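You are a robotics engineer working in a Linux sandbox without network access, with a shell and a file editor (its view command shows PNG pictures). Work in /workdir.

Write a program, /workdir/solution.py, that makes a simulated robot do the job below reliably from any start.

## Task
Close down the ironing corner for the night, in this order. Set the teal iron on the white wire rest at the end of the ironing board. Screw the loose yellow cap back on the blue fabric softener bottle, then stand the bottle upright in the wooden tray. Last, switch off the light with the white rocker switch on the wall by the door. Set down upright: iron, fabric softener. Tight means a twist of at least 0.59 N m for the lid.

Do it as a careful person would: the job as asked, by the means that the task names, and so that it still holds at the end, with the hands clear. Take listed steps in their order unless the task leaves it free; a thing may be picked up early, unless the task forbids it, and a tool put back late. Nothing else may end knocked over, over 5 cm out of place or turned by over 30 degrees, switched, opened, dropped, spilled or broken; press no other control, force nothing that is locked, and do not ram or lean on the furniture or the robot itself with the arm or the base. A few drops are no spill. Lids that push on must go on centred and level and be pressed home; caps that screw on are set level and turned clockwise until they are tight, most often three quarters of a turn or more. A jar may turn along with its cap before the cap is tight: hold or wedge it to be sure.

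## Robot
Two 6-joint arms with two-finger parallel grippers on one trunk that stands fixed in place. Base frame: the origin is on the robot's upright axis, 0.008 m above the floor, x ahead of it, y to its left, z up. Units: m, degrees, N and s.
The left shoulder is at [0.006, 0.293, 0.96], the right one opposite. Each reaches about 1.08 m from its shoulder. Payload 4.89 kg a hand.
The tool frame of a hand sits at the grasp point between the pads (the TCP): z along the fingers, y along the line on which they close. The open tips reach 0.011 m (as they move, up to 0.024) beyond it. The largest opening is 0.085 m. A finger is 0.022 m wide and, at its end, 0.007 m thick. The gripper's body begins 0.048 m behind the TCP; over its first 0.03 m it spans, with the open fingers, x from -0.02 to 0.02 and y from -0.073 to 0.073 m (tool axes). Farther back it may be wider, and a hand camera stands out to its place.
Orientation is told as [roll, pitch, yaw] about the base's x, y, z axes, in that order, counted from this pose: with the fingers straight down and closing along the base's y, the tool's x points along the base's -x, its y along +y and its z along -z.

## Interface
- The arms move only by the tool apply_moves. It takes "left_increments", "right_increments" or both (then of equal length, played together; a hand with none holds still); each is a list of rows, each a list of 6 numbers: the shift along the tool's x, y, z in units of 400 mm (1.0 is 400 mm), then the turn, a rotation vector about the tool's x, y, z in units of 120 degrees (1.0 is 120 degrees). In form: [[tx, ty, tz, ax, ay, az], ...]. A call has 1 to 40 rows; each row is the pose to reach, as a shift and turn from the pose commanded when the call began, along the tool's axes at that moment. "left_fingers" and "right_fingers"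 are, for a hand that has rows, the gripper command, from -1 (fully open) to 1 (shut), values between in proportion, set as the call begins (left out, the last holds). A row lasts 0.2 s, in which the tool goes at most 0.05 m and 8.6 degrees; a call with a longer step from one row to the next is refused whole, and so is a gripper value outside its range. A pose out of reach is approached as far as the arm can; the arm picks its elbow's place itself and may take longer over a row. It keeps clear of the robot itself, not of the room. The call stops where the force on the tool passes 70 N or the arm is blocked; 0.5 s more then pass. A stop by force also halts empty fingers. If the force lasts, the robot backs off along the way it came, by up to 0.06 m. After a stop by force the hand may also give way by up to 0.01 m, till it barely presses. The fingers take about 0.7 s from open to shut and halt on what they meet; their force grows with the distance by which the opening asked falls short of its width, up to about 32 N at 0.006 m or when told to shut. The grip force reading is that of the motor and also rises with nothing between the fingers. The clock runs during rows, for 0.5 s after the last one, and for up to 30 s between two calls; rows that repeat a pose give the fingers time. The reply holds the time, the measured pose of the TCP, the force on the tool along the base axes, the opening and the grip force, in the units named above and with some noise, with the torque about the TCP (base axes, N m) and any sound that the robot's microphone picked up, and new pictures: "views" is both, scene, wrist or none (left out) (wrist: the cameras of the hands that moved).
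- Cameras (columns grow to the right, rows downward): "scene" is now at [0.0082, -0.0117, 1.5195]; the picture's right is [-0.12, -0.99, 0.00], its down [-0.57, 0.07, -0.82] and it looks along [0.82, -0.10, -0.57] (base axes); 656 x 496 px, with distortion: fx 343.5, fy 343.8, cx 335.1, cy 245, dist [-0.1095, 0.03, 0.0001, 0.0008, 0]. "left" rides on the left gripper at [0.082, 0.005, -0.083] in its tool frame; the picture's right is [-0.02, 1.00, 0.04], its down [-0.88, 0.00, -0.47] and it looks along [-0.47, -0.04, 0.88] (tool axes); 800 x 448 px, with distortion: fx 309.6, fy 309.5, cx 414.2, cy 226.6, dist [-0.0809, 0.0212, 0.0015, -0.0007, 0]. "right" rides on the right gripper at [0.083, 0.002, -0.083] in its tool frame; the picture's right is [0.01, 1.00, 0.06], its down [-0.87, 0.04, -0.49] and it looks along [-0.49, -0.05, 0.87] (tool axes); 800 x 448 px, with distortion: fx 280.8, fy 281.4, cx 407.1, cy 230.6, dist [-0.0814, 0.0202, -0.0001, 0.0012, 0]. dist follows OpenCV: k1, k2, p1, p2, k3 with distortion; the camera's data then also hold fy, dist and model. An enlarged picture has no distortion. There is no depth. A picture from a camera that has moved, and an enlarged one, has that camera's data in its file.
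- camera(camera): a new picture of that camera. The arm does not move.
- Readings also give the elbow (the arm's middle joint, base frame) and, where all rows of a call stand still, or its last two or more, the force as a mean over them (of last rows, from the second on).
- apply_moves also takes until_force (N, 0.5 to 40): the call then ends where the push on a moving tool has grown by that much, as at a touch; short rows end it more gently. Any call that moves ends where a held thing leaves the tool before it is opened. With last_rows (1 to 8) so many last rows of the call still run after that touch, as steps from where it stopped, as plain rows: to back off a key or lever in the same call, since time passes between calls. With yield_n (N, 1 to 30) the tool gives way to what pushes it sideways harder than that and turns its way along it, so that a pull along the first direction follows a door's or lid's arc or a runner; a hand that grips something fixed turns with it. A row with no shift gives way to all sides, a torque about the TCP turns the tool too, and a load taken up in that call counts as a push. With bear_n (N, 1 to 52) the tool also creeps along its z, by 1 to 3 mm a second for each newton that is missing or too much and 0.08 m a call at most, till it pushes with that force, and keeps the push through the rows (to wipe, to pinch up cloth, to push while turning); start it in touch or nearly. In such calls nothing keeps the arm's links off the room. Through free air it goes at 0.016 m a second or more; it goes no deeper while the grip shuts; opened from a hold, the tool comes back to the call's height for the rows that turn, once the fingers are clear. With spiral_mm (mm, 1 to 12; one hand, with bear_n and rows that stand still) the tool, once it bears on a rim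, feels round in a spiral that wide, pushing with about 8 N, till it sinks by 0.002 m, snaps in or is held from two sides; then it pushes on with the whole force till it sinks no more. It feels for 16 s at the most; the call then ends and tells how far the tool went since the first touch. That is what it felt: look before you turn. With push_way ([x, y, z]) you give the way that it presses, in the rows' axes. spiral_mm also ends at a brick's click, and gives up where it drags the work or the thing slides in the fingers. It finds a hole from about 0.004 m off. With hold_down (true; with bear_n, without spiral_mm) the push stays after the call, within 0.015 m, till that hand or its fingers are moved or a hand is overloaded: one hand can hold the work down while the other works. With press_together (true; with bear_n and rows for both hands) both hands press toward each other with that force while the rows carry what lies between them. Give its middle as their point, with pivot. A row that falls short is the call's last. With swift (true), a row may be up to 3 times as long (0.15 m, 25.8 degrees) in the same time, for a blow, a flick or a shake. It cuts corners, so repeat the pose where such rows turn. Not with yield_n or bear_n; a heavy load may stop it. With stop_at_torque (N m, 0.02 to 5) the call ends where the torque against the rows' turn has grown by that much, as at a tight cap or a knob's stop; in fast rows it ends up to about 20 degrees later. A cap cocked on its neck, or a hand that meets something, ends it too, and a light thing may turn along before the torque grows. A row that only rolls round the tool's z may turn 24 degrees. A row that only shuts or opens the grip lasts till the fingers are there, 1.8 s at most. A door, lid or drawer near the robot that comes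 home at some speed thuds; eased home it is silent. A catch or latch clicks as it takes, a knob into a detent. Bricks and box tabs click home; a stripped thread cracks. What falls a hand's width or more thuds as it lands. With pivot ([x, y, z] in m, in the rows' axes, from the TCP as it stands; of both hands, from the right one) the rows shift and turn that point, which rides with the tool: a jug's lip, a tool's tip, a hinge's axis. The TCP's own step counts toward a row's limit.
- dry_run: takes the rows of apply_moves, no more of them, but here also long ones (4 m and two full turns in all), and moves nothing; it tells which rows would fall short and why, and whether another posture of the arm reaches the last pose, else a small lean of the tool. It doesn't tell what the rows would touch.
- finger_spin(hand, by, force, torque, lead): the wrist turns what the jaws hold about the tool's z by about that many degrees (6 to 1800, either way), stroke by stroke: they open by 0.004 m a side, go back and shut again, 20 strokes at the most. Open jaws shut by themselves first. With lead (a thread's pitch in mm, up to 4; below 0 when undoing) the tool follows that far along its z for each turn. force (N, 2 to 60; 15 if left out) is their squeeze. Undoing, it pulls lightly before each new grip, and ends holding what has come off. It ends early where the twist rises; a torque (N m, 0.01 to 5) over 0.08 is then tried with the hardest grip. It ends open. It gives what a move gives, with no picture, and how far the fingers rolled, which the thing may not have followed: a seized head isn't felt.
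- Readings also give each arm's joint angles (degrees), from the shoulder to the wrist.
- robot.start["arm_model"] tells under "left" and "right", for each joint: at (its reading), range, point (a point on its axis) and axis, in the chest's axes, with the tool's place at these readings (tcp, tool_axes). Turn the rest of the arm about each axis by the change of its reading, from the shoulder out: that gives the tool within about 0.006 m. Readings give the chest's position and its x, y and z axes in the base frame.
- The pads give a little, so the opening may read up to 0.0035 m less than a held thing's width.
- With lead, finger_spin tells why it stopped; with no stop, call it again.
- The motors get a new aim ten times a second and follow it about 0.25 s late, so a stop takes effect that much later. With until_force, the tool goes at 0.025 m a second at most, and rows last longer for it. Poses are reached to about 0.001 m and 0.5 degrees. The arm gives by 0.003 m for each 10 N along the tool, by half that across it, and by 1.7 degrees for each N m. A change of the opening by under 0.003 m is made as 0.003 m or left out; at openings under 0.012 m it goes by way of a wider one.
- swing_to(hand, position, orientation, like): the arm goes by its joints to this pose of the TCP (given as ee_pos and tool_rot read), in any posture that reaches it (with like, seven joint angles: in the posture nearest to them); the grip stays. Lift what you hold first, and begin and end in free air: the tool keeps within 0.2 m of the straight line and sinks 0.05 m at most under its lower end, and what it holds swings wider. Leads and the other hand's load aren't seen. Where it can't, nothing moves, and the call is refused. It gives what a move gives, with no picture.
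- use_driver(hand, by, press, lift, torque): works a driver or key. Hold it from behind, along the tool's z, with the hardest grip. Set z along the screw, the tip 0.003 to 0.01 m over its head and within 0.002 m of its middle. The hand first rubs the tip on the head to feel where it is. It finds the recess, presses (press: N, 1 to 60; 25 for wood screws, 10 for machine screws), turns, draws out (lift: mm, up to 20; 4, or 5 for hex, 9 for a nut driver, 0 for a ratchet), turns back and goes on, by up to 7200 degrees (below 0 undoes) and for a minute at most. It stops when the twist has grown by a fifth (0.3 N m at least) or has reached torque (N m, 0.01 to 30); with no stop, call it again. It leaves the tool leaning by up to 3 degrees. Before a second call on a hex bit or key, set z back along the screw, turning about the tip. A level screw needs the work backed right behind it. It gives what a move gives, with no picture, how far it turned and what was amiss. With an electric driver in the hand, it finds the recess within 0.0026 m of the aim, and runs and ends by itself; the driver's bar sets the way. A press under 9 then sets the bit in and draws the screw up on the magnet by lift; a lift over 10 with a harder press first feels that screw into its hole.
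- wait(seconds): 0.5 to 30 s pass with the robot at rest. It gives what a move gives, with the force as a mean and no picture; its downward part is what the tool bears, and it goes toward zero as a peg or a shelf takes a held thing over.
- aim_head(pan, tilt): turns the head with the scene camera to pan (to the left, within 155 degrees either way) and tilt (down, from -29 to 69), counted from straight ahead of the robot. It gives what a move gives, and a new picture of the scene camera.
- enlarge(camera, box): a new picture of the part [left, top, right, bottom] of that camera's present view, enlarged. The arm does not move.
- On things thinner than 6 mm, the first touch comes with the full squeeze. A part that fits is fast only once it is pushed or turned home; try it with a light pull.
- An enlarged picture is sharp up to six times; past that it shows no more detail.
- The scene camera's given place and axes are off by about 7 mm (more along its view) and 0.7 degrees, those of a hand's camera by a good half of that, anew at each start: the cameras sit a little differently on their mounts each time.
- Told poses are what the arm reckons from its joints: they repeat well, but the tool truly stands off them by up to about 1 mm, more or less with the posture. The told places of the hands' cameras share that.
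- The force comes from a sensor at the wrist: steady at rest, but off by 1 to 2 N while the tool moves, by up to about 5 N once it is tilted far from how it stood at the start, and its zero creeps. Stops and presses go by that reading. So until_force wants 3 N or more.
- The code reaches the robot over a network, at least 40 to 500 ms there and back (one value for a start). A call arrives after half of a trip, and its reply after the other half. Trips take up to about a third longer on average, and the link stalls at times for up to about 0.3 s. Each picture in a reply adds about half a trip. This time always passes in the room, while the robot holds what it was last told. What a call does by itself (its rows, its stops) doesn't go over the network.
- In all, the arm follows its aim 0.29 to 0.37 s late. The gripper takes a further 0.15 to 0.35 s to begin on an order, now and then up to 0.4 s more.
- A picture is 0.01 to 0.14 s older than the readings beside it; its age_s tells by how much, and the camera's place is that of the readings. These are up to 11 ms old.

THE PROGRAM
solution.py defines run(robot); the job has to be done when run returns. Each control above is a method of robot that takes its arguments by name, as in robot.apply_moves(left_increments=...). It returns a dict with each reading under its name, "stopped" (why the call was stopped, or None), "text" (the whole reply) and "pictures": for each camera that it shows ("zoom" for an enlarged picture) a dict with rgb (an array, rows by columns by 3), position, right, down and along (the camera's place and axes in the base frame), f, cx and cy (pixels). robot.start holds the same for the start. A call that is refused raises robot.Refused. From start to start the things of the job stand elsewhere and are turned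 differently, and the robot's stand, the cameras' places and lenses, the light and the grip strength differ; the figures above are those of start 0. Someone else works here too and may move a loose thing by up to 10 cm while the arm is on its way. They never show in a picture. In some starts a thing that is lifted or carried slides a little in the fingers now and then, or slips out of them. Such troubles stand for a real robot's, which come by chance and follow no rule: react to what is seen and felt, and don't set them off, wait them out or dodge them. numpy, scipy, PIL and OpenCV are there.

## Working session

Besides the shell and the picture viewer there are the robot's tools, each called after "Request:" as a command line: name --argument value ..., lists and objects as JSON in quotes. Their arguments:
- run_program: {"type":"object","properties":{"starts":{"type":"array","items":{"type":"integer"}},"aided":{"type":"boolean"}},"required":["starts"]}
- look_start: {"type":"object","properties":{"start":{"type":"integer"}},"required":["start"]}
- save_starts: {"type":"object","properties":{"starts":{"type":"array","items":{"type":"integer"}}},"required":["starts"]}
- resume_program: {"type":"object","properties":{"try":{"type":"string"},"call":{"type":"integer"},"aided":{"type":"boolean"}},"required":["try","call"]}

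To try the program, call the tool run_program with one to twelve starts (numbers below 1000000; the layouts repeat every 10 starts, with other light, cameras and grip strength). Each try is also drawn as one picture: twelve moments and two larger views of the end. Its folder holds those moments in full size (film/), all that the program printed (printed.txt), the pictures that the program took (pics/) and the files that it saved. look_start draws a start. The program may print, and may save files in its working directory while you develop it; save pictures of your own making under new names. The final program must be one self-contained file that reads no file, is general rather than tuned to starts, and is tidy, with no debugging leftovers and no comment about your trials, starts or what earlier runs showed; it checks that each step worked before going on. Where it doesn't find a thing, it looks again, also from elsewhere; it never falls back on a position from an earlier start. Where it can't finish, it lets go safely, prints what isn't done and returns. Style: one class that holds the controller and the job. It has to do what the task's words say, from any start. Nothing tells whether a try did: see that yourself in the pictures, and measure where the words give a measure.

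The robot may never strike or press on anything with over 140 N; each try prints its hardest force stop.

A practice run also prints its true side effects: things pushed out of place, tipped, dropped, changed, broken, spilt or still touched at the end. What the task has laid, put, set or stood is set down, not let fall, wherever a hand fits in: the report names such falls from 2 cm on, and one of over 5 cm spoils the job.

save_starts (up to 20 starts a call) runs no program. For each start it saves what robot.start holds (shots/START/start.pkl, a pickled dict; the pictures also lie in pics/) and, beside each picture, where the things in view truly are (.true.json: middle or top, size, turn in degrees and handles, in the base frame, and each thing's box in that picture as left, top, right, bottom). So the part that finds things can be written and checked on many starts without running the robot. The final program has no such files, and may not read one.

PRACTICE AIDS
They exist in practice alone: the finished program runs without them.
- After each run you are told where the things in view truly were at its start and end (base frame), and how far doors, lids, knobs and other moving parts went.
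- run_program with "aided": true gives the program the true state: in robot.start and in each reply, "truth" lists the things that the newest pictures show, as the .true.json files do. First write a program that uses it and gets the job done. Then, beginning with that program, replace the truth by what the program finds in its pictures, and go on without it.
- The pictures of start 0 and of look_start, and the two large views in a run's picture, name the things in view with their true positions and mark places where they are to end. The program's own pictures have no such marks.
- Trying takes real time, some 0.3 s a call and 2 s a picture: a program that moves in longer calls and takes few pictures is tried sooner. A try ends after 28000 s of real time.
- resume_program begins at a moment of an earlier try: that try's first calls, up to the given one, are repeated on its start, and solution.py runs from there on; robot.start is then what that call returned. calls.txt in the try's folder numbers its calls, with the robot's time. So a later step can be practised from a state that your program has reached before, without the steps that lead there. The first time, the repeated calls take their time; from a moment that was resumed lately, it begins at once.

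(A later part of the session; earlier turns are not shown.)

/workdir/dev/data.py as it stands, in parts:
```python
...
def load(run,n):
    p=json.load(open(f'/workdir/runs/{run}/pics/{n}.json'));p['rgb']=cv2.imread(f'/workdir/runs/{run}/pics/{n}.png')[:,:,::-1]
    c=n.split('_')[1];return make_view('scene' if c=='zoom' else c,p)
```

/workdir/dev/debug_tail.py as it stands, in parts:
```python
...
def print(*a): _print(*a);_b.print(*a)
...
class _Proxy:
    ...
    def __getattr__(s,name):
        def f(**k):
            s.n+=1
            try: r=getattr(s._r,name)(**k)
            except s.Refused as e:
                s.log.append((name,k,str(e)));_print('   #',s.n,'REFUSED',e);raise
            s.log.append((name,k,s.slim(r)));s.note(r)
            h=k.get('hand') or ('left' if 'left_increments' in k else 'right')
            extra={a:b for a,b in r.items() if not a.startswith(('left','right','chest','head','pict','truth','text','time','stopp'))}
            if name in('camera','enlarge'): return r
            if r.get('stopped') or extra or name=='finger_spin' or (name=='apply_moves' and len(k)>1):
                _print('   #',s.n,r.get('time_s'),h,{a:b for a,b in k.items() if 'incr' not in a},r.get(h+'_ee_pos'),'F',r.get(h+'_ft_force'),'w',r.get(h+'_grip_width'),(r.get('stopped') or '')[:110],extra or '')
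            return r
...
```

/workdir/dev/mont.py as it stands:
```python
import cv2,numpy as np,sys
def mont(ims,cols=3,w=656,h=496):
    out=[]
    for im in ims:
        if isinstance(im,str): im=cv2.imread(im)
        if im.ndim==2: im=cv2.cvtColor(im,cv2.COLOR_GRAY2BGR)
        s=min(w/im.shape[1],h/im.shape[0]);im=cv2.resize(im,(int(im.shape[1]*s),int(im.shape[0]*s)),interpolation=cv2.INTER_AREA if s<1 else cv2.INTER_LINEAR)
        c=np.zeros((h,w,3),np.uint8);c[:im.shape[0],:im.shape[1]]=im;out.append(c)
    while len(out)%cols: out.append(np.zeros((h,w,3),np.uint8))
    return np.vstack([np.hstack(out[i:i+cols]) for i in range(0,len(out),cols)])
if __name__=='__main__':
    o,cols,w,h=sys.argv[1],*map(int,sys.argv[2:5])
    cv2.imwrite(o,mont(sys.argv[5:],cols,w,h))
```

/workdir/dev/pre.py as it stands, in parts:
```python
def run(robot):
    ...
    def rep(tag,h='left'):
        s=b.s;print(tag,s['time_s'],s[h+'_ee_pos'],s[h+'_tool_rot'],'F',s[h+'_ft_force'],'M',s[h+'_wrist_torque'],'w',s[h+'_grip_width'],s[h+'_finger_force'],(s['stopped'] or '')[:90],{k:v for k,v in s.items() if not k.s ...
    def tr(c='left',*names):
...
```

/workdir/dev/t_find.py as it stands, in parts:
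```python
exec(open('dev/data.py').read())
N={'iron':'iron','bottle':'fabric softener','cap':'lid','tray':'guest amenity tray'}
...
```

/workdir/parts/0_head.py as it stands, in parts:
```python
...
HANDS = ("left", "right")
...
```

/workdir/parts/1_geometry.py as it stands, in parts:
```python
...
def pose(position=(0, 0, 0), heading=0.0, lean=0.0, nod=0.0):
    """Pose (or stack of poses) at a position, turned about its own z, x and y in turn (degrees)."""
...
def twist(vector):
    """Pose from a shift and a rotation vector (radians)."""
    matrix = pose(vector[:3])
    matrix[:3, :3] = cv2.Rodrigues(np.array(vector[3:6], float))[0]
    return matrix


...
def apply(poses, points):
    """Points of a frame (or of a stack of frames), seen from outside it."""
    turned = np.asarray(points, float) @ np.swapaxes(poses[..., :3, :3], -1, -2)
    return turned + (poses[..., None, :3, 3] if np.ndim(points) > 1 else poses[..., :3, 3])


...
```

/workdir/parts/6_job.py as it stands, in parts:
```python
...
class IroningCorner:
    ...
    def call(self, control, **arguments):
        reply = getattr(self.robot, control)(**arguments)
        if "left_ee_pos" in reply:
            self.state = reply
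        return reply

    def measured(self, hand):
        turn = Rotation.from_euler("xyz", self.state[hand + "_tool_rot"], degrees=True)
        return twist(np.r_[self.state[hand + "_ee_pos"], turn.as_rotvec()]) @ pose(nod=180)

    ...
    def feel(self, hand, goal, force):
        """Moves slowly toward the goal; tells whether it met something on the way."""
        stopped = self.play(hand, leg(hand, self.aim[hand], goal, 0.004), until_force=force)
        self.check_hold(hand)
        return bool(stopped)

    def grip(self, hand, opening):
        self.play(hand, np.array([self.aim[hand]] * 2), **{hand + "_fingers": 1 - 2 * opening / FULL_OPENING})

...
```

Request:
run_program --starts '[26,41,42,43,44,45,46,47,48,49,1040,50051]' --aided true

```text
start 26: the program ran to its end; ended at 249 s after 141 calls; force stops 0; side effects: none; picture: runs/016_start26/film.png
truly, at the start (base frame, m): iron middle [0.613, -0.069, 0.964], turned -37.0 degrees; ironing board iron rest top [0.484, -0.181, 0.87], turned 39.0 degrees; fabric softener middle [0.738, 0.008, 1.02], turned -16.0 degrees; guest amenity tray top [0.863, 0.212, 0.894], turned -111.0 degrees; laundry light switch middle [0.644, -0.435, 1.21], turned to 12.0 degrees (shut -12.0, open 12.0)
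truly, at the end (base frame, m): iron middle [0.591, -0.088, 0.964], turned -37.0 degrees; ironing board iron rest top [0.484, -0.181, 0.87], turned 39.0 degrees; fabric softener middle [0.742, 0.007, 1.02], turned -15.0 degrees; guest amenity tray top [0.863, 0.212, 0.894], turned -111.0 degrees; laundry light switch middle [0.644, -0.435, 1.21], turned to 12.0 degrees (shut -12.0, open 12.0)
truly, parts that move: laundry light switch turns from -12 (shut) to 12 (open) degrees: 12 at the start, 12 to 12 on the way, 12 at the end; iron heat dial turns from 0 (shut) to 270 (open) degrees: 0 at the start, 0 to 0 on the way, 0 at the end
cpu 3 calls 141 pictures 28

start 41: the program ran to its end; ended at 207 s after 142 calls; force stops 0; side effects: none; picture: runs/016_start41/film.png
truly, at the start (base frame, m): iron middle [0.498, 0.057, 0.959], turned 125.0 degrees; ironing board iron rest top [0.457, -0.053, 0.864], turned 50.0 degrees; fabric softener middle [0.747, 0.155, 1.015], turned -140.0 degrees; guest amenity tray top [0.871, 0.388, 0.889], turned -87.0 degrees; laundry light switch middle [0.654, -0.28, 1.205], turned to 12.0 degrees (shut -12.0, open 12.0); iron heat dial middle [0.489, 0.069, 0.962], turned to 0.0 degrees (shut 0.0, open 270.0)
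truly, at the end (base frame, m): iron middle [0.478, 0.034, 0.959], turned 126.0 degrees; ironing board iron rest top [0.457, -0.053, 0.864], turned 50.0 degrees; fabric softener middle [0.745, 0.151, 1.015], turned -142.0 degrees; guest amenity tray top [0.871, 0.388, 0.889], turned -87.0 degrees; laundry light switch middle [0.654, -0.28, 1.205], turned to 12.0 degrees (shut -12.0, open 12.0)
truly, parts that move: laundry light switch turns from -12 (shut) to 12 (open) degrees: 12 at the start, 12 to 12 on the way, 12 at the end; iron heat dial turns from 0 (shut) to 270 (open) degrees: 0 at the start, 0 to 0 on the way, 0 at the end
cpu 2 calls 142 pictures 30

start 42: the program ran to its end; ended at 203 s after 142 calls; force stops 0; side effects: none; picture: runs/016_start42/film.png
truly, at the start (base frame, m): iron middle [0.524, 0.119, 0.955], turned -57.0 degrees; ironing board iron rest top [0.461, -0.038, 0.861], turned 48.0 degrees; fabric softener middle [0.707, 0.156, 1.011], turned -75.0 degrees; guest amenity tray top [0.842, 0.441, 0.886], turned -19.0 degrees; laundry light switch middle [0.663, -0.382, 1.201], turned to 12.0 degrees (shut -12.0, open 12.0)
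truly, at the end (base frame, m): iron middle [0.505, 0.097, 0.955], turned -57.0 degrees; ironing board iron rest top [0.461, -0.038, 0.861], turned 48.0 degrees; fabric softener middle [0.707, 0.156, 1.011], turned -73.0 degrees; guest amenity tray top [0.842, 0.441, 0.886], turned -19.0 degrees; laundry light switch middle [0.663, -0.382, 1.201], turned to 12.0 degrees (shut -12.0, open 12.0)
truly, parts that move: laundry light switch turns from -12 (shut) to 12 (open) degrees: 12 at the start, 12 to 12 on the way, 12 at the end; iron heat dial turns from 0 (shut) to 270 (open) degrees: 0 at the start, 0 to 0 on the way, 0 at the end
cpu 3 calls 142 pictures 30

start 43: the program crashed; ended at 94 s after 52 calls; force stops 0; side effects: none; picture: runs/016_start43/film.png
truly, at the start (base frame, m): iron middle [0.539, -0.089, 0.96], turned 134.0 degrees; ironing board iron rest top [0.453, -0.193, 0.866], turned 39.0 degrees; fabric softener middle [0.719, 0.009, 1.016], turned -138.0 degrees; guest amenity tray top [0.859, 0.22, 0.891], turned -55.0 degrees; laundry light switch middle [0.585, -0.469, 1.206], turned to 12.0 degrees (shut -12.0, open 12.0)
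truly, at the end (base frame, m): iron middle [0.539, -0.089, 0.96], turned 134.0 degrees; ironing board iron rest top [0.453, -0.193, 0.866], turned 39.0 degrees; fabric softener middle [0.719, 0.009, 1.016], turned -138.0 degrees; guest amenity tray top [0.859, 0.22, 0.891], turned -55.0 degrees; laundry light switch middle [0.585, -0.469, 1.206], turned to 12.0 degrees (shut -12.0, open 12.0); iron heat dial middle [0.529, -0.079, 0.964], turned to 0.0 degrees (shut 0.0, open 270.0); lid middle [0.655, 0.097, 0.903], turned 39.0 degrees
truly, parts that move: laundry light switch turns from -12 (shut) to 12 (open) degrees: 12 at the start, 12 to 12 on the way, 12 at the end; iron heat dial turns from 0 (shut) to 270 (open) degrees: 0 at the start, 0 to 0 on the way, 0 at the end
cap the cap can't be grasped
cpu 4 calls 52 pictures 22
Traceback (most recent call last):
  File "solution.py", line 1128, in go
    hand,_=job.take(name,job.plan_cap if name=='cap' else lambda:job.plan_move(name,*here()),GRIP_WIDTH[name])
           ~~~~~~~~^^^^^^^^^^^^^^^^^^^^^^^^^^^^^^^^^^^^^^^^^^^^^^^^^^^^^^^^^^^^^^^^^^^^^^^^^^^^^^^^^^^^^^^^^^^
  File "solution.py", line 1085, in g
    r=f(*a,**k)
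  File "solution.py", line 830, in take
    raise RuntimeError(f"the {name} can't be grasped")
RuntimeError: the cap can't be grasped

During handling of the above exception, another exception occurred:

Traceback (most recent call last):
  File "solution.py", line 1100, in run
    job.run()
    ~~~~~~~^^
  File "solution.py", line 1141, in go
    print(name,e);job.look(hand);job.overview();job.let_go()
                           ^^^^
UnboundLocalError: cannot access local variable 'hand' where it is not associated with a value

start 44: the program crashed; ended at 49 s after 31 calls; force stops 0; side effects: none; picture: runs/016_start44/film.png
truly, at the start (base frame, m): iron middle [0.754, 0.028, 0.947], turned -146.0 degrees; ironing board iron rest top [0.541, -0.058, 0.853], turned 50.0 degrees; fabric softener middle [0.761, 0.4, 1.003], turned 7.0 degrees; guest amenity tray top [0.946, 0.3, 0.878], turned 58.0 degrees; laundry light switch middle [0.655, -0.387, 1.193], turned to 12.0 degrees (shut -12.0, open 12.0)
truly, at the end (base frame, m): iron middle [0.754, 0.028, 0.947], turned -146.0 degrees; ironing board iron rest top [0.541, -0.058, 0.853], turned 50.0 degrees; fabric softener middle [0.761, 0.4, 1.003], turned 7.0 degrees; guest amenity tray top [0.946, 0.3, 0.878], turned 58.0 degrees; laundry light switch middle [0.655, -0.387, 1.193], turned to 12.0 degrees (shut -12.0, open 12.0); lid middle [0.681, 0.266, 0.89], turned 50.0 degrees; iron heat dial middle [0.742, 0.02, 0.951], turned to 0.0 degrees (shut 0.0, open 270.0); guest amenity tray middle [0.946, 0.3, 0.884], turned 58.0 degrees; ironing board middle [0.899, 0.371, 0.431], turned 50.0 degrees
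truly, parts that move: laundry light switch turns from -12 (shut) to 12 (open) degrees: 12 at the start, 12 to 12 on the way, 12 at the end; iron heat dial turns from 0 (shut) to 270 (open) degrees: 0 at the start, 0 to 0 on the way, 0 at the end
cap the cap can't be grasped
cpu 1 calls 31 pictures 13
Traceback (most recent call last):
  File "solution.py", line 1128, in go
    hand,_=job.take(name,job.plan_cap if name=='cap' else lambda:job.plan_move(name,*here()),GRIP_WIDTH[name])
           ~~~~~~~~^^^^^^^^^^^^^^^^^^^^^^^^^^^^^^^^^^^^^^^^^^^^^^^^^^^^^^^^^^^^^^^^^^^^^^^^^^^^^^^^^^^^^^^^^^^
  File "solution.py", line 1085, in g
    r=f(*a,**k)
  File "solution.py", line 830, in take
    raise RuntimeError(f"the {name} can't be grasped")
RuntimeError: the cap can't be grasped

During handling of the above exception, another exception occurred:

Traceback (most recent call last):
  File "solution.py", line 1100, in run
    job.run()
    ~~~~~~~^^
  File "solution.py", line 1141, in go
    print(name,e);job.look(hand);job.overview();job.let_go()
                           ^^^^
UnboundLocalError: cannot access local variable 'hand' where it is not associated with a value

start 45: the program ran to its end; ended at 234 s after 153 calls; force stops 0; side effects: none; picture: runs/016_start45/film.png
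truly, at the start (base frame, m): iron middle [0.583, -0.01, 0.95], turned -36.0 degrees; ironing board iron rest top [0.482, -0.126, 0.856], turned 43.0 degrees; fabric softener middle [0.799, -0.041, 1.006], turned 38.0 degrees; guest amenity tray top [0.961, 0.38, 0.881], turned -21.0 degrees; laundry light switch middle [0.667, -0.36, 1.196], turned to 12.0 degrees (shut -12.0, open 12.0)
truly, at the end (base frame, m): iron middle [0.599, 0.03, 0.95], turned -37.0 degrees; ironing board iron rest top [0.482, -0.126, 0.856], turned 43.0 degrees; fabric softener middle [0.799, -0.037, 1.006], turned 38.0 degrees; guest amenity tray top [0.961, 0.38, 0.881], turned -21.0 degrees; laundry light switch middle [0.667, -0.36, 1.196], turned to 12.0 degrees (shut -12.0, open 12.0)
truly, parts that move: laundry light switch turns from -12 (shut) to 12 (open) degrees: 12 at the start, 12 to 12 on the way, 12 at the end; iron heat dial turns from 0 (shut) to 270 (open) degrees: 0 at the start, 0 to 0 on the way, 0 at the end
cpu 3 calls 153 pictures 32

start 46: the program ran to its end; ended at 217 s after 146 calls; force stops 0; side effects: none; picture: runs/016_start46/film.png
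truly, at the start (base frame, m): iron middle [0.613, -0.069, 0.964], turned -37.0 degrees; ironing board iron rest top [0.484, -0.181, 0.87], turned 39.0 degrees; fabric softener middle [0.738, 0.008, 1.02], turned -16.0 degrees; guest amenity tray top [0.863, 0.212, 0.894], turned -111.0 degrees; laundry light switch middle [0.644, -0.435, 1.21], turned to 12.0 degrees (shut -12.0, open 12.0)
truly, at the end (base frame, m): iron middle [0.588, -0.09, 0.964], turned -37.0 degrees; ironing board iron rest top [0.484, -0.181, 0.87], turned 39.0 degrees; fabric softener middle [0.738, 0.008, 1.02], turned -15.0 degrees; guest amenity tray top [0.863, 0.212, 0.894], turned -111.0 degrees; laundry light switch middle [0.644, -0.435, 1.21], turned to 12.0 degrees (shut -12.0, open 12.0)
truly, parts that move: laundry light switch turns from -12 (shut) to 12 (open) degrees: 12 at the start, 12 to 12 on the way, 12 at the end; iron heat dial turns from 0 (shut) to 270 (open) degrees: 0 at the start, 0 to 0 on the way, 0 at the end
cpu 3 calls 146 pictures 30

start 47: the program ran to its end; ended at 201 s after 138 calls; force stops 0; side effects: none; picture: runs/016_start47/film.png
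truly, at the start (base frame, m): iron middle [0.695, 0.196, 0.957], turned -41.0 degrees; ironing board iron rest top [0.576, 0.057, 0.863], turned 51.0 degrees; fabric softener middle [0.805, 0.251, 1.013], turned 130.0 degrees; guest amenity tray top [1.007, 0.489, 0.888], turned -130.0 degrees; laundry light switch middle [0.671, -0.297, 1.203], turned to 12.0 degrees (shut -12.0, open 12.0)
truly, at the end (base frame, m): iron middle [0.676, 0.174, 0.957], turned -43.0 degrees; ironing board iron rest top [0.576, 0.057, 0.863], turned 51.0 degrees; fabric softener middle [0.809, 0.25, 1.013], turned 130.0 degrees; guest amenity tray top [1.007, 0.489, 0.888], turned -130.0 degrees; laundry light switch middle [0.671, -0.297, 1.203], turned to 12.0 degrees (shut -12.0, open 12.0)
truly, parts that move: laundry light switch turns from -12 (shut) to 12 (open) degrees: 12 at the start, 12 to 12 on the way, 12 at the end; iron heat dial turns from 0 (shut) to 270 (open) degrees: 0 at the start, 0 to 0 on the way, 0 at the end
cpu 2 calls 138 pictures 28

start 48: the program ran to its end; ended at 170 s after 114 calls; force stops 0; side effects: none; picture: runs/016_start48/film.png
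truly, at the start (base frame, m): iron middle [0.612, 0.003, 0.955], turned 93.0 degrees; ironing board iron rest top [0.459, -0.072, 0.86], turned 41.0 degrees; fabric softener middle [0.818, 0.186, 1.011], turned -32.0 degrees; guest amenity tray top [0.963, 0.447, 0.885], turned -150.0 degrees; laundry light switch middle [0.583, -0.402, 1.201], turned to 12.0 degrees (shut -12.0, open 12.0)
truly, at the end (base frame, m): iron middle [0.606, -0.001, 0.955], turned 94.0 degrees; ironing board iron rest top [0.459, -0.072, 0.86], turned 41.0 degrees; fabric softener middle [0.82, 0.186, 1.011], turned -31.0 degrees; guest amenity tray top [0.963, 0.447, 0.885], turned -150.0 degrees; laundry light switch middle [0.583, -0.402, 1.201], turned to 12.0 degrees (shut -12.0, open 12.0)
truly, parts that move: laundry light switch turns from -12 (shut) to 12 (open) degrees: 12 at the start, 12 to 12 on the way, 12 at the end; iron heat dial turns from 0 (shut) to 270 (open) degrees: 0 at the start, 0 to 0 on the way, 0 at the end
iron the iron slipped out of the fingers
cpu 2 calls 114 pictures 26

start 49: the program ran to its end; ended at 175 s after 129 calls; force stops 0; side effects: none; picture: runs/016_start49/film.png
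truly, at the start (base frame, m): iron middle [0.579, -0.009, 0.96], turned -61.0 degrees; ironing board iron rest top [0.432, -0.124, 0.865], turned 40.0 degrees; fabric softener middle [0.719, 0.032, 1.015], turned -34.0 degrees; guest amenity tray top [0.943, 0.169, 0.89], turned 144.0 degrees; laundry light switch middle [0.59, -0.38, 1.205], turned to 12.0 degrees (shut -12.0, open 12.0)
truly, at the end (base frame, m): iron middle [0.579, -0.01, 0.96], turned -62.0 degrees; ironing board iron rest top [0.432, -0.124, 0.865], turned 40.0 degrees; fabric softener middle [0.718, 0.033, 1.015], turned -34.0 degrees; guest amenity tray top [0.943, 0.169, 0.89], turned 144.0 degrees; laundry light switch middle [0.59, -0.38, 1.205], turned to 12.0 degrees (shut -12.0, open 12.0)
truly, parts that move: laundry light switch turns from -12 (shut) to 12 (open) degrees: 12 at the start, 12 to 12 on the way, 12 at the end; iron heat dial turns from 0 (shut) to 270 (open) degrees: 0 at the start, 0 to 0 on the way, 0 at the end
iron the iron slipped out of the fingers
cpu 4 calls 129 pictures 30

start 1040: the program ran to its end; ended at 196 s after 132 calls; force stops 0; side effects: none; picture: runs/016_start1040/film.png
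truly, at the start (base frame, m): iron middle [0.698, -0.072, 0.947], turned -40.0 degrees; ironing board iron rest top [0.532, -0.136, 0.853], turned 46.0 degrees; fabric softener middle [0.863, 0.174, 1.003], turned 129.0 degrees; guest amenity tray top [0.949, 0.38, 0.878], turned -80.0 degrees; laundry light switch middle [0.615, -0.386, 1.193], turned to 12.0 degrees (shut -12.0, open 12.0)
truly, at the end (base frame, m): iron middle [0.688, -0.083, 0.947], turned -40.0 degrees; ironing board iron rest top [0.532, -0.136, 0.853], turned 46.0 degrees; fabric softener middle [0.87, 0.174, 1.003], turned 127.0 degrees; guest amenity tray top [0.949, 0.38, 0.878], turned -80.0 degrees; laundry light switch middle [0.615, -0.386, 1.193], turned to 12.0 degrees (shut -12.0, open 12.0)
truly, parts that move: laundry light switch turns from -12 (shut) to 12 (open) degrees: 12 at the start, 12 to 12 on the way, 12 at the end; iron heat dial turns from 0 (shut) to 270 (open) degrees: 0 at the start, 0 to 0 on the way, 0 at the end
cpu 2 calls 132 pictures 26

start 50051: the program ran to its end; ended at 242 s after 138 calls; force stops 0; side effects: none; picture: runs/016_start50051/film.png
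truly, at the start (base frame, m): iron middle [0.498, 0.057, 0.959], turned 125.0 degrees; ironing board iron rest top [0.457, -0.053, 0.864], turned 50.0 degrees; fabric softener middle [0.747, 0.155, 1.015], turned -140.0 degrees; guest amenity tray top [0.871, 0.388, 0.889], turned -87.0 degrees; laundry light switch middle [0.654, -0.28, 1.205], turned to 12.0 degrees (shut -12.0, open 12.0); iron heat dial middle [0.489, 0.069, 0.962], turned to 0.0 degrees (shut 0.0, open 270.0)
truly, at the end (base frame, m): iron middle [0.48, 0.036, 0.959], turned 125.0 degrees; ironing board iron rest top [0.457, -0.053, 0.864], turned 50.0 degrees; fabric softener middle [0.747, 0.156, 1.015], turned -140.0 degrees; guest amenity tray top [0.871, 0.388, 0.889], turned -87.0 degrees; laundry light switch middle [0.654, -0.28, 1.205], turned to 12.0 degrees (shut -12.0, open 12.0)
truly, parts that move: laundry light switch turns from -12 (shut) to 12 (open) degrees: 12 at the start, 12 to 12 on the way, 12 at the end; iron heat dial turns from 0 (shut) to 270 (open) degrees: 0 at the start, 0 to 0 on the way, 0 at the end
cpu 2 calls 138 pictures 28
```

```bash
cd /workdir; cat > dev/slides.py <<'E'
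exec(open('dev/data.py').read())
N={'iron':0.029,'fabric softener':0.042,'lid':0.049}
for run in sorted(glob.glob(f'runs/{sys.argv[1]}_*')):
    L=pickle.load(open(run+'/log.pkl','rb'));print(run);held={};last={}
    for i,(c,k,r) in enumerate(L):
        if not isinstance(r,dict): continue
        t=r.get('truth');T={x['name']:x for x in ((t['things'] if isinstance(t,dict) else t) or [])}
        for n,x in T.items():
            p=x.get('centre',x.get('top'))
            if n in last and (n in N or 'tray' in n) and not held and norm(np.subtract(p,last[n])[:2])>0.012: print('   MOVED',i,n,last[n],p)
            last[n]=p
        if 'left_ee_pos' not in r: continue
        for h in HANDS:
            tool=twist(np.r_[r[h+'_ee_pos'],Rotation.from_euler('xyz',r[h+'_tool_rot'],degrees=True).as_rotvec()])@pose(nod=180)
            if k.get(h+'_fingers')==1:
                n=min(N,key=lambda n:abs(N[n]-r[h+'_grip_width']));held[h]=[n,None,r['time_s'],0]
            if k.get(h+'_fingers')==-1: held.pop(h,None)
            if h in held and held[h][0] in T:
                x=T[held[h][0]];rel=apply(inv(tool),x['centre'])*1000;tl=x.get('tilt',0)
                if held[h][1] is None: held[h][1]=rel
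                if norm(rel-held[h][1])>3.5 or abs(tl-held[h][3])>2 or (r.get('stopped') and k.get('until_force') in (None,5)):
                    print('  ',i,held[h][0],f"t+{r['time_s']-held[h][2]:.1f}",(rel-held[h][1]).round(1),'tilt',tl,'F',r[h+'_ft_force'],'w',r[h+'_grip_width'],r[h+'_finger_force'],(r.get('stopped') or '')[:100],r.get('heard',''));held[h][1]=rel;held[h][3]=tl
E
python3 dev/slides.py 016; grep -h "^      #" runs/016_start4[34]/debug.txt | cut -c1-60 | head -20
```

```text
runs/016_start1040
   63 fabric softener t+5.6 [-0.7  1.1  4.5] tilt 1 F [-0.4, 0.7, -8.7] w 0.0412 23.6  
   79 fabric softener t+25.0 [ 1.3 -0.9  4.1] tilt 2 F [-0.7, 0.4, -8.0] w 0.0412 23.2  
   120 iron t+26.7 [1.4 0.3 4.5] tilt 0 F [-1.0, -0.6, -7.9] w 0.0293 26.5 stopped in row 4 (left hand): the force on the tool changed by as much as was asked; the commanded p 
runs/016_start26
runs/016_start41
runs/016_start42
runs/016_start43
runs/016_start44
runs/016_start45
   MOVED 105 iron [0.583, -0.01, 0.95] [0.608, 0.036, 0.95]
   125 iron t+8.0 [ 0.1 -0.   3.8] tilt 0 F [0.5, -0.4, -12.6] w 0.0288 28.9  
   141 iron t+31.1 [0.  0.3 0.2] tilt 0 F [-1.1, -0.7, -10.1] w 0.0288 28.8 stopped in row 5 (left hand): the force on the tool changed by as much as was asked; the commanded p 
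runs/016_start46
   68 fabric softener t+2.8 [1.9 0.2 5.6] tilt 0 F [0.1, -0.5, -10.2] w 0.0428 30.6  
   134 iron t+29.9 [-0.  -0.6  0.6] tilt 0 F [0.0, 0.5, -9.3] w 0.0288 32.9 stopped in row 5 (right hand): the force on the tool changed by as much as was asked; the commanded  
runs/016_start47
   19 lid t+8.3 [ 0.3 -0.5 -4.8] tilt 0 F [0.2, 0.0, -0.5] w 0.0486 25.5  
runs/016_start48
   22 lid t+6.4 [ 0.1  0.2 -4.7] tilt 0 F [-0.2, -0.2, -0.5] w 0.0483 34.4  
   105 iron t+2.7 [-1.  -0.8 33.2] tilt 0 F [2.8, 0.0, 4.2] w 0.0256 15.0  
   106 iron t+4.2 [7.5 7.6 8.6] tilt 0 F [-0.1, -0.2, -0.1] w 0.0 27.6 stopped in row 4 (left hand): the held thing left the tool; the commanded pose is now the measured o 
runs/016_start49
   121 iron t+2.3 [-0.5  1.6 26.6] tilt 0 F [0.0, -0.4, -0.2] w 0.0 26.7 stopped in row 4 (left hand): the held thing left the tool; the commanded pose is now the measured o 
runs/016_start50051
      #10 iron:18 bottle:12 cap:5 tray:18 iron [-13.4   8.5 
      #16 iron:2 bottle:3 tray:24 iron [-13.4   8.5   0. ] 1
      #24 iron:6 bottle:11 cap:9 tray:25 iron [-13.4   8.5  
      #30 iron:4 bottle:4 tray:25 iron [-13.4   8.5   0. ] 1
      #38 iron:6 bottle:10 cap:0 tray:23 iron [-13.4   8.5  
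      #44 iron:2 bottle:5 tray:23 iron [-13.4   8.5   0. ] 1
      #52 iron:7 bottle:9 cap:0 tray:25 iron [-13.4   8.5   
      #10 iron:19 bottle:25 cap:25 tray:15 iron [ 9.8 13.4  
      #17 iron:15 bottle:13 cap:1 tray:1 iron [-3.4  7.4  0.
      #24 iron:2 bottle:18 cap:2 tray:39 iron [-3.4  7.4  0.
      #31 iron:0 bottle:15 cap:2 tray:41 iron [-3.4  7.4  0.
```

```bash
cd /workdir && cat > dev/show.py <<'E'
exec(open('dev/data.py').read())
run,a,b,h=sys.argv[1:5];L=pickle.load(open(f'runs/{run}/log.pkl','rb'))
for i in range(int(a),min(int(b)+1,len(L))):
    c,k,r=L[i]
    if not isinstance(r,dict): print(i,c,r);continue
    t=r.get('truth');T={x['name']:x for x in ((t['things'] if isinstance(t,dict) else t) or [])}
    print(i,c[:6],{x:(len(y) if 'incr' in x else y) for x,y in k.items()},r.get('time_s'),r.get(h+'_ee_pos'),'F',r.get(h+'_ft_force'),'T',r.get(h+'_wrist_torque'),r.get(h+'_grip_width'),r.get(h+'_finger_force'),[(T[n]['centre'],T[n].get('yaw'),T[n].get('tilt')) for n in sys.argv[5:] if n in T],(r.get('stopped') or '')[:60],r.get('heard',''))
E
python3 dev/show.py 016_start45 102 110 left iron; python3 dev/show.py 016_start48 101 108 left iron;  python3 dev/show.py 016_start49 118 122 left iron; grep -A8 "take \['iron" runs/016_start45/debug.txt | cut -c1-150
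```

```text
102 apply_ {'right_increments': 2} 152.7 [0.3275, 0.3205, 1.4483] F [-0.1, -0.4, -0.1] T [0.05, -0.02, -0.01] 0.0852 0.1 [([0.583, -0.01, 0.95], -36.0, 0)]  
103 apply_ {'right_increments': 19} 157.3 [0.3274, 0.3205, 1.4483] F [0.3, -0.2, -0.5] T [0.01, 0.06, 0.0] 0.0852 0.2 [([0.583, -0.01, 0.95], -36.0, 0)]  
104 apply_ {'left_increments': 17} 161.6 [0.5897, -0.013, 1.2341] F [0.2, 0.3, -0.6] T [-0.06, 0.06, -0.01] 0.0852 0.0 [([0.583, -0.01, 0.95], -36.0, 0)]  
105 apply_ {'left_increments': 6} 163.6 [0.5899, -0.0132, 1.0881] F [0.3, -0.5, -0.1] T [0.08, 0.06, 0.01] 0.0852 0.0 [([0.608, 0.036, 0.95], -36.0, 0)]  
106 wait {'seconds': 0.5} 164.8 [0.5899, -0.0132, 1.0881] F [0.5, -0.2, -0.3] T [0.02, 0.09, 0.01] 0.0852 0.1 [([0.61, 0.04, 0.95], -36.0, 0)]  
107 wait {'seconds': 0.5} 166.0 [0.5899, -0.0132, 1.0881] F [0.3, 0.0, 0.1] T [0.0, 0.05, 0.01] 0.0852 0.1 [([0.61, 0.04, 0.95], -36.0, 0)]  
108 camera {'camera': 'left'} None None F None T None None None [([0.61, 0.04, 0.95], -36.0, 0)]  
109 enlarg {'camera': 'scene', 'box': [161, 132, 398, 346]} None None F None T None None None [([0.61, 0.04, 0.95], -36.0, 0)]  
110 apply_ {'left_increments': 6} 168.8 [0.5887, -0.0125, 1.2342] F [0.1, -0.2, -0.7] T [0.04, 0.05, -0.02] 0.0852 0.1 [([0.61, 0.04, 0.95], -36.0, 0)]  
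101 apply_ {'left_increments': 17, 'until_force': 8} 151.8 [0.6103, 0.0148, 1.003] F [-0.4, 0.2, 0.5] T [-0.02, -0.05, 0.0] 0.0851 0.1 [([0.612, 0.003, 0.955], 93.0, 0)]  
102 apply_ {'left_increments': 2, 'left_fingers': 1.0} 154.1 [0.6111, 0.015, 1.0031] F [1.9, -0.2, 3.1] T [0.19, 0.32, 0.1] 0.0288 34.5 [([0.612, 0.003, 0.955], 93.0, 0)]  
103 wait {'seconds': 0.5} 155.2 [0.6109, 0.015, 1.0031] F [3.1, 0.1, 0.8] T [-0.19, -0.04, 0.08] 0.0288 35.2 [([0.612, 0.003, 0.955], 93.0, 0)]  
104 camera {'camera': 'left'} None None F None T None None None [([0.612, 0.003, 0.955], 93.0, 0)]  
105 apply_ {'left_increments': 4} 156.8 [0.6113, 0.0149, 1.0363] F [2.8, 0.0, 4.2] T [0.1, -0.17, -0.02] 0.0256 15.0 [([0.612, 0.002, 0.955], 93.0, 0)]  
106 apply_ {'left_increments': 4} 158.3 [0.5972, 0.003, 1.0448] F [-0.1, -0.2, -0.1] T [0.01, -0.04, 0.01] 0.0 27.6 [([0.606, -0.001, 0.955], 94.0, 0)] stopped in row 4 (left hand): the held thing left the tool;  
107 wait {'seconds': 0.5} 159.3 [0.5974, 0.0029, 1.0452] F [-0.1, -0.5, -0.1] T [0.04, -0.03, 0.01] 0.0 28.6 [([0.606, -0.001, 0.955], 94.0, 0)]  
108 wait {'seconds': 0.5} 160.4 [0.5974, 0.003, 1.0451] F [-0.4, -0.5, 0.0] T [0.04, -0.07, 0.0] 0.0 27.7 [([0.606, -0.001, 0.955], 94.0, 0)]  
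118 apply_ {'left_increments': 2, 'left_fingers': 1.0} 161.1 [0.5883, -0.0278, 1.0374] F [3.3, 1.2, 1.2] T [-0.01, -0.15, 0.0] 0.0279 32.4 [([0.579, -0.01, 0.96], -62.0, 0)]  
119 wait {'seconds': 0.5} 162.2 [0.5882, -0.0278, 1.0374] F [3.1, 1.5, 1.1] T [-0.11, -0.12, 0.01] 0.0279 33.2 [([0.579, -0.01, 0.96], -62.0, 0)]  
120 camera {'camera': 'left'} None None F None T None None None [([0.579, -0.01, 0.96], -62.0, 0)]  
121 apply_ {'left_increments': 4} 163.4 [0.5869, -0.0281, 1.064] F [0.0, -0.4, -0.2] T [0.07, 0.0, -0.01] 0.0 26.7 [([0.579, -0.01, 0.96], -62.0, 0)] stopped in row 4 (left hand): the held thing left the tool;  
122 wait {'seconds': 0.5} 164.5 [0.587, -0.0281, 1.0636] F [0.1, 0.0, -0.1] T [-0.01, 0.02, -0.01] 0.0 26.9 [([0.579, -0.01, 0.96], -62.0, 0)]  
 > take ['iron'] call 103
      plan iron left grasp [-80.   0. 180.] goal [ 0.155  0.018 -0.011] -80 0.0s
      TRUE iron [0.583, -0.01, 0.95] -> [0.608, 0.036, 0.95] yaw -36.0 -36.0 tilt 0
      TRUE iron [0.608, 0.036, 0.95] -> [0.61, 0.04, 0.95] yaw -36.0 -36.0 tilt 0
      #109 iron:63 bottle:7 cap:7 tray:17 iron [  7.6   2.6 -10.6] -0d m0.84 | bottle [-1.8 -0.2  3.6] 2d m0.88 | cap [-3.8  0.8  0.2] 0d m0.86 | tray
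      plan iron left grasp [-79.   0. 180.] goal [ 0.214  0.031 -0.011] -79 0.0s
      #116 iron:8 bottle:6 cap:8 tray:0 iron [  1.5   3.4 -10.6] -1d m0.88 | bottle [-1.8 -0.2  3.6] 2d m0.88 | cap [-3.8  0.8  0.2] 0d m0.86 | tray [
   # 118 181.3 left {'until_force': 8} [0.6195, 0.0371, 0.9881] F [0.3, -0.1, -0.1] w 0.0852  
   # 119 183.3 left {'left_fingers': 1.0} [0.6183, 0.0362, 0.9871] F [-2.0, -2.8, -0.2] w 0.0316  
```

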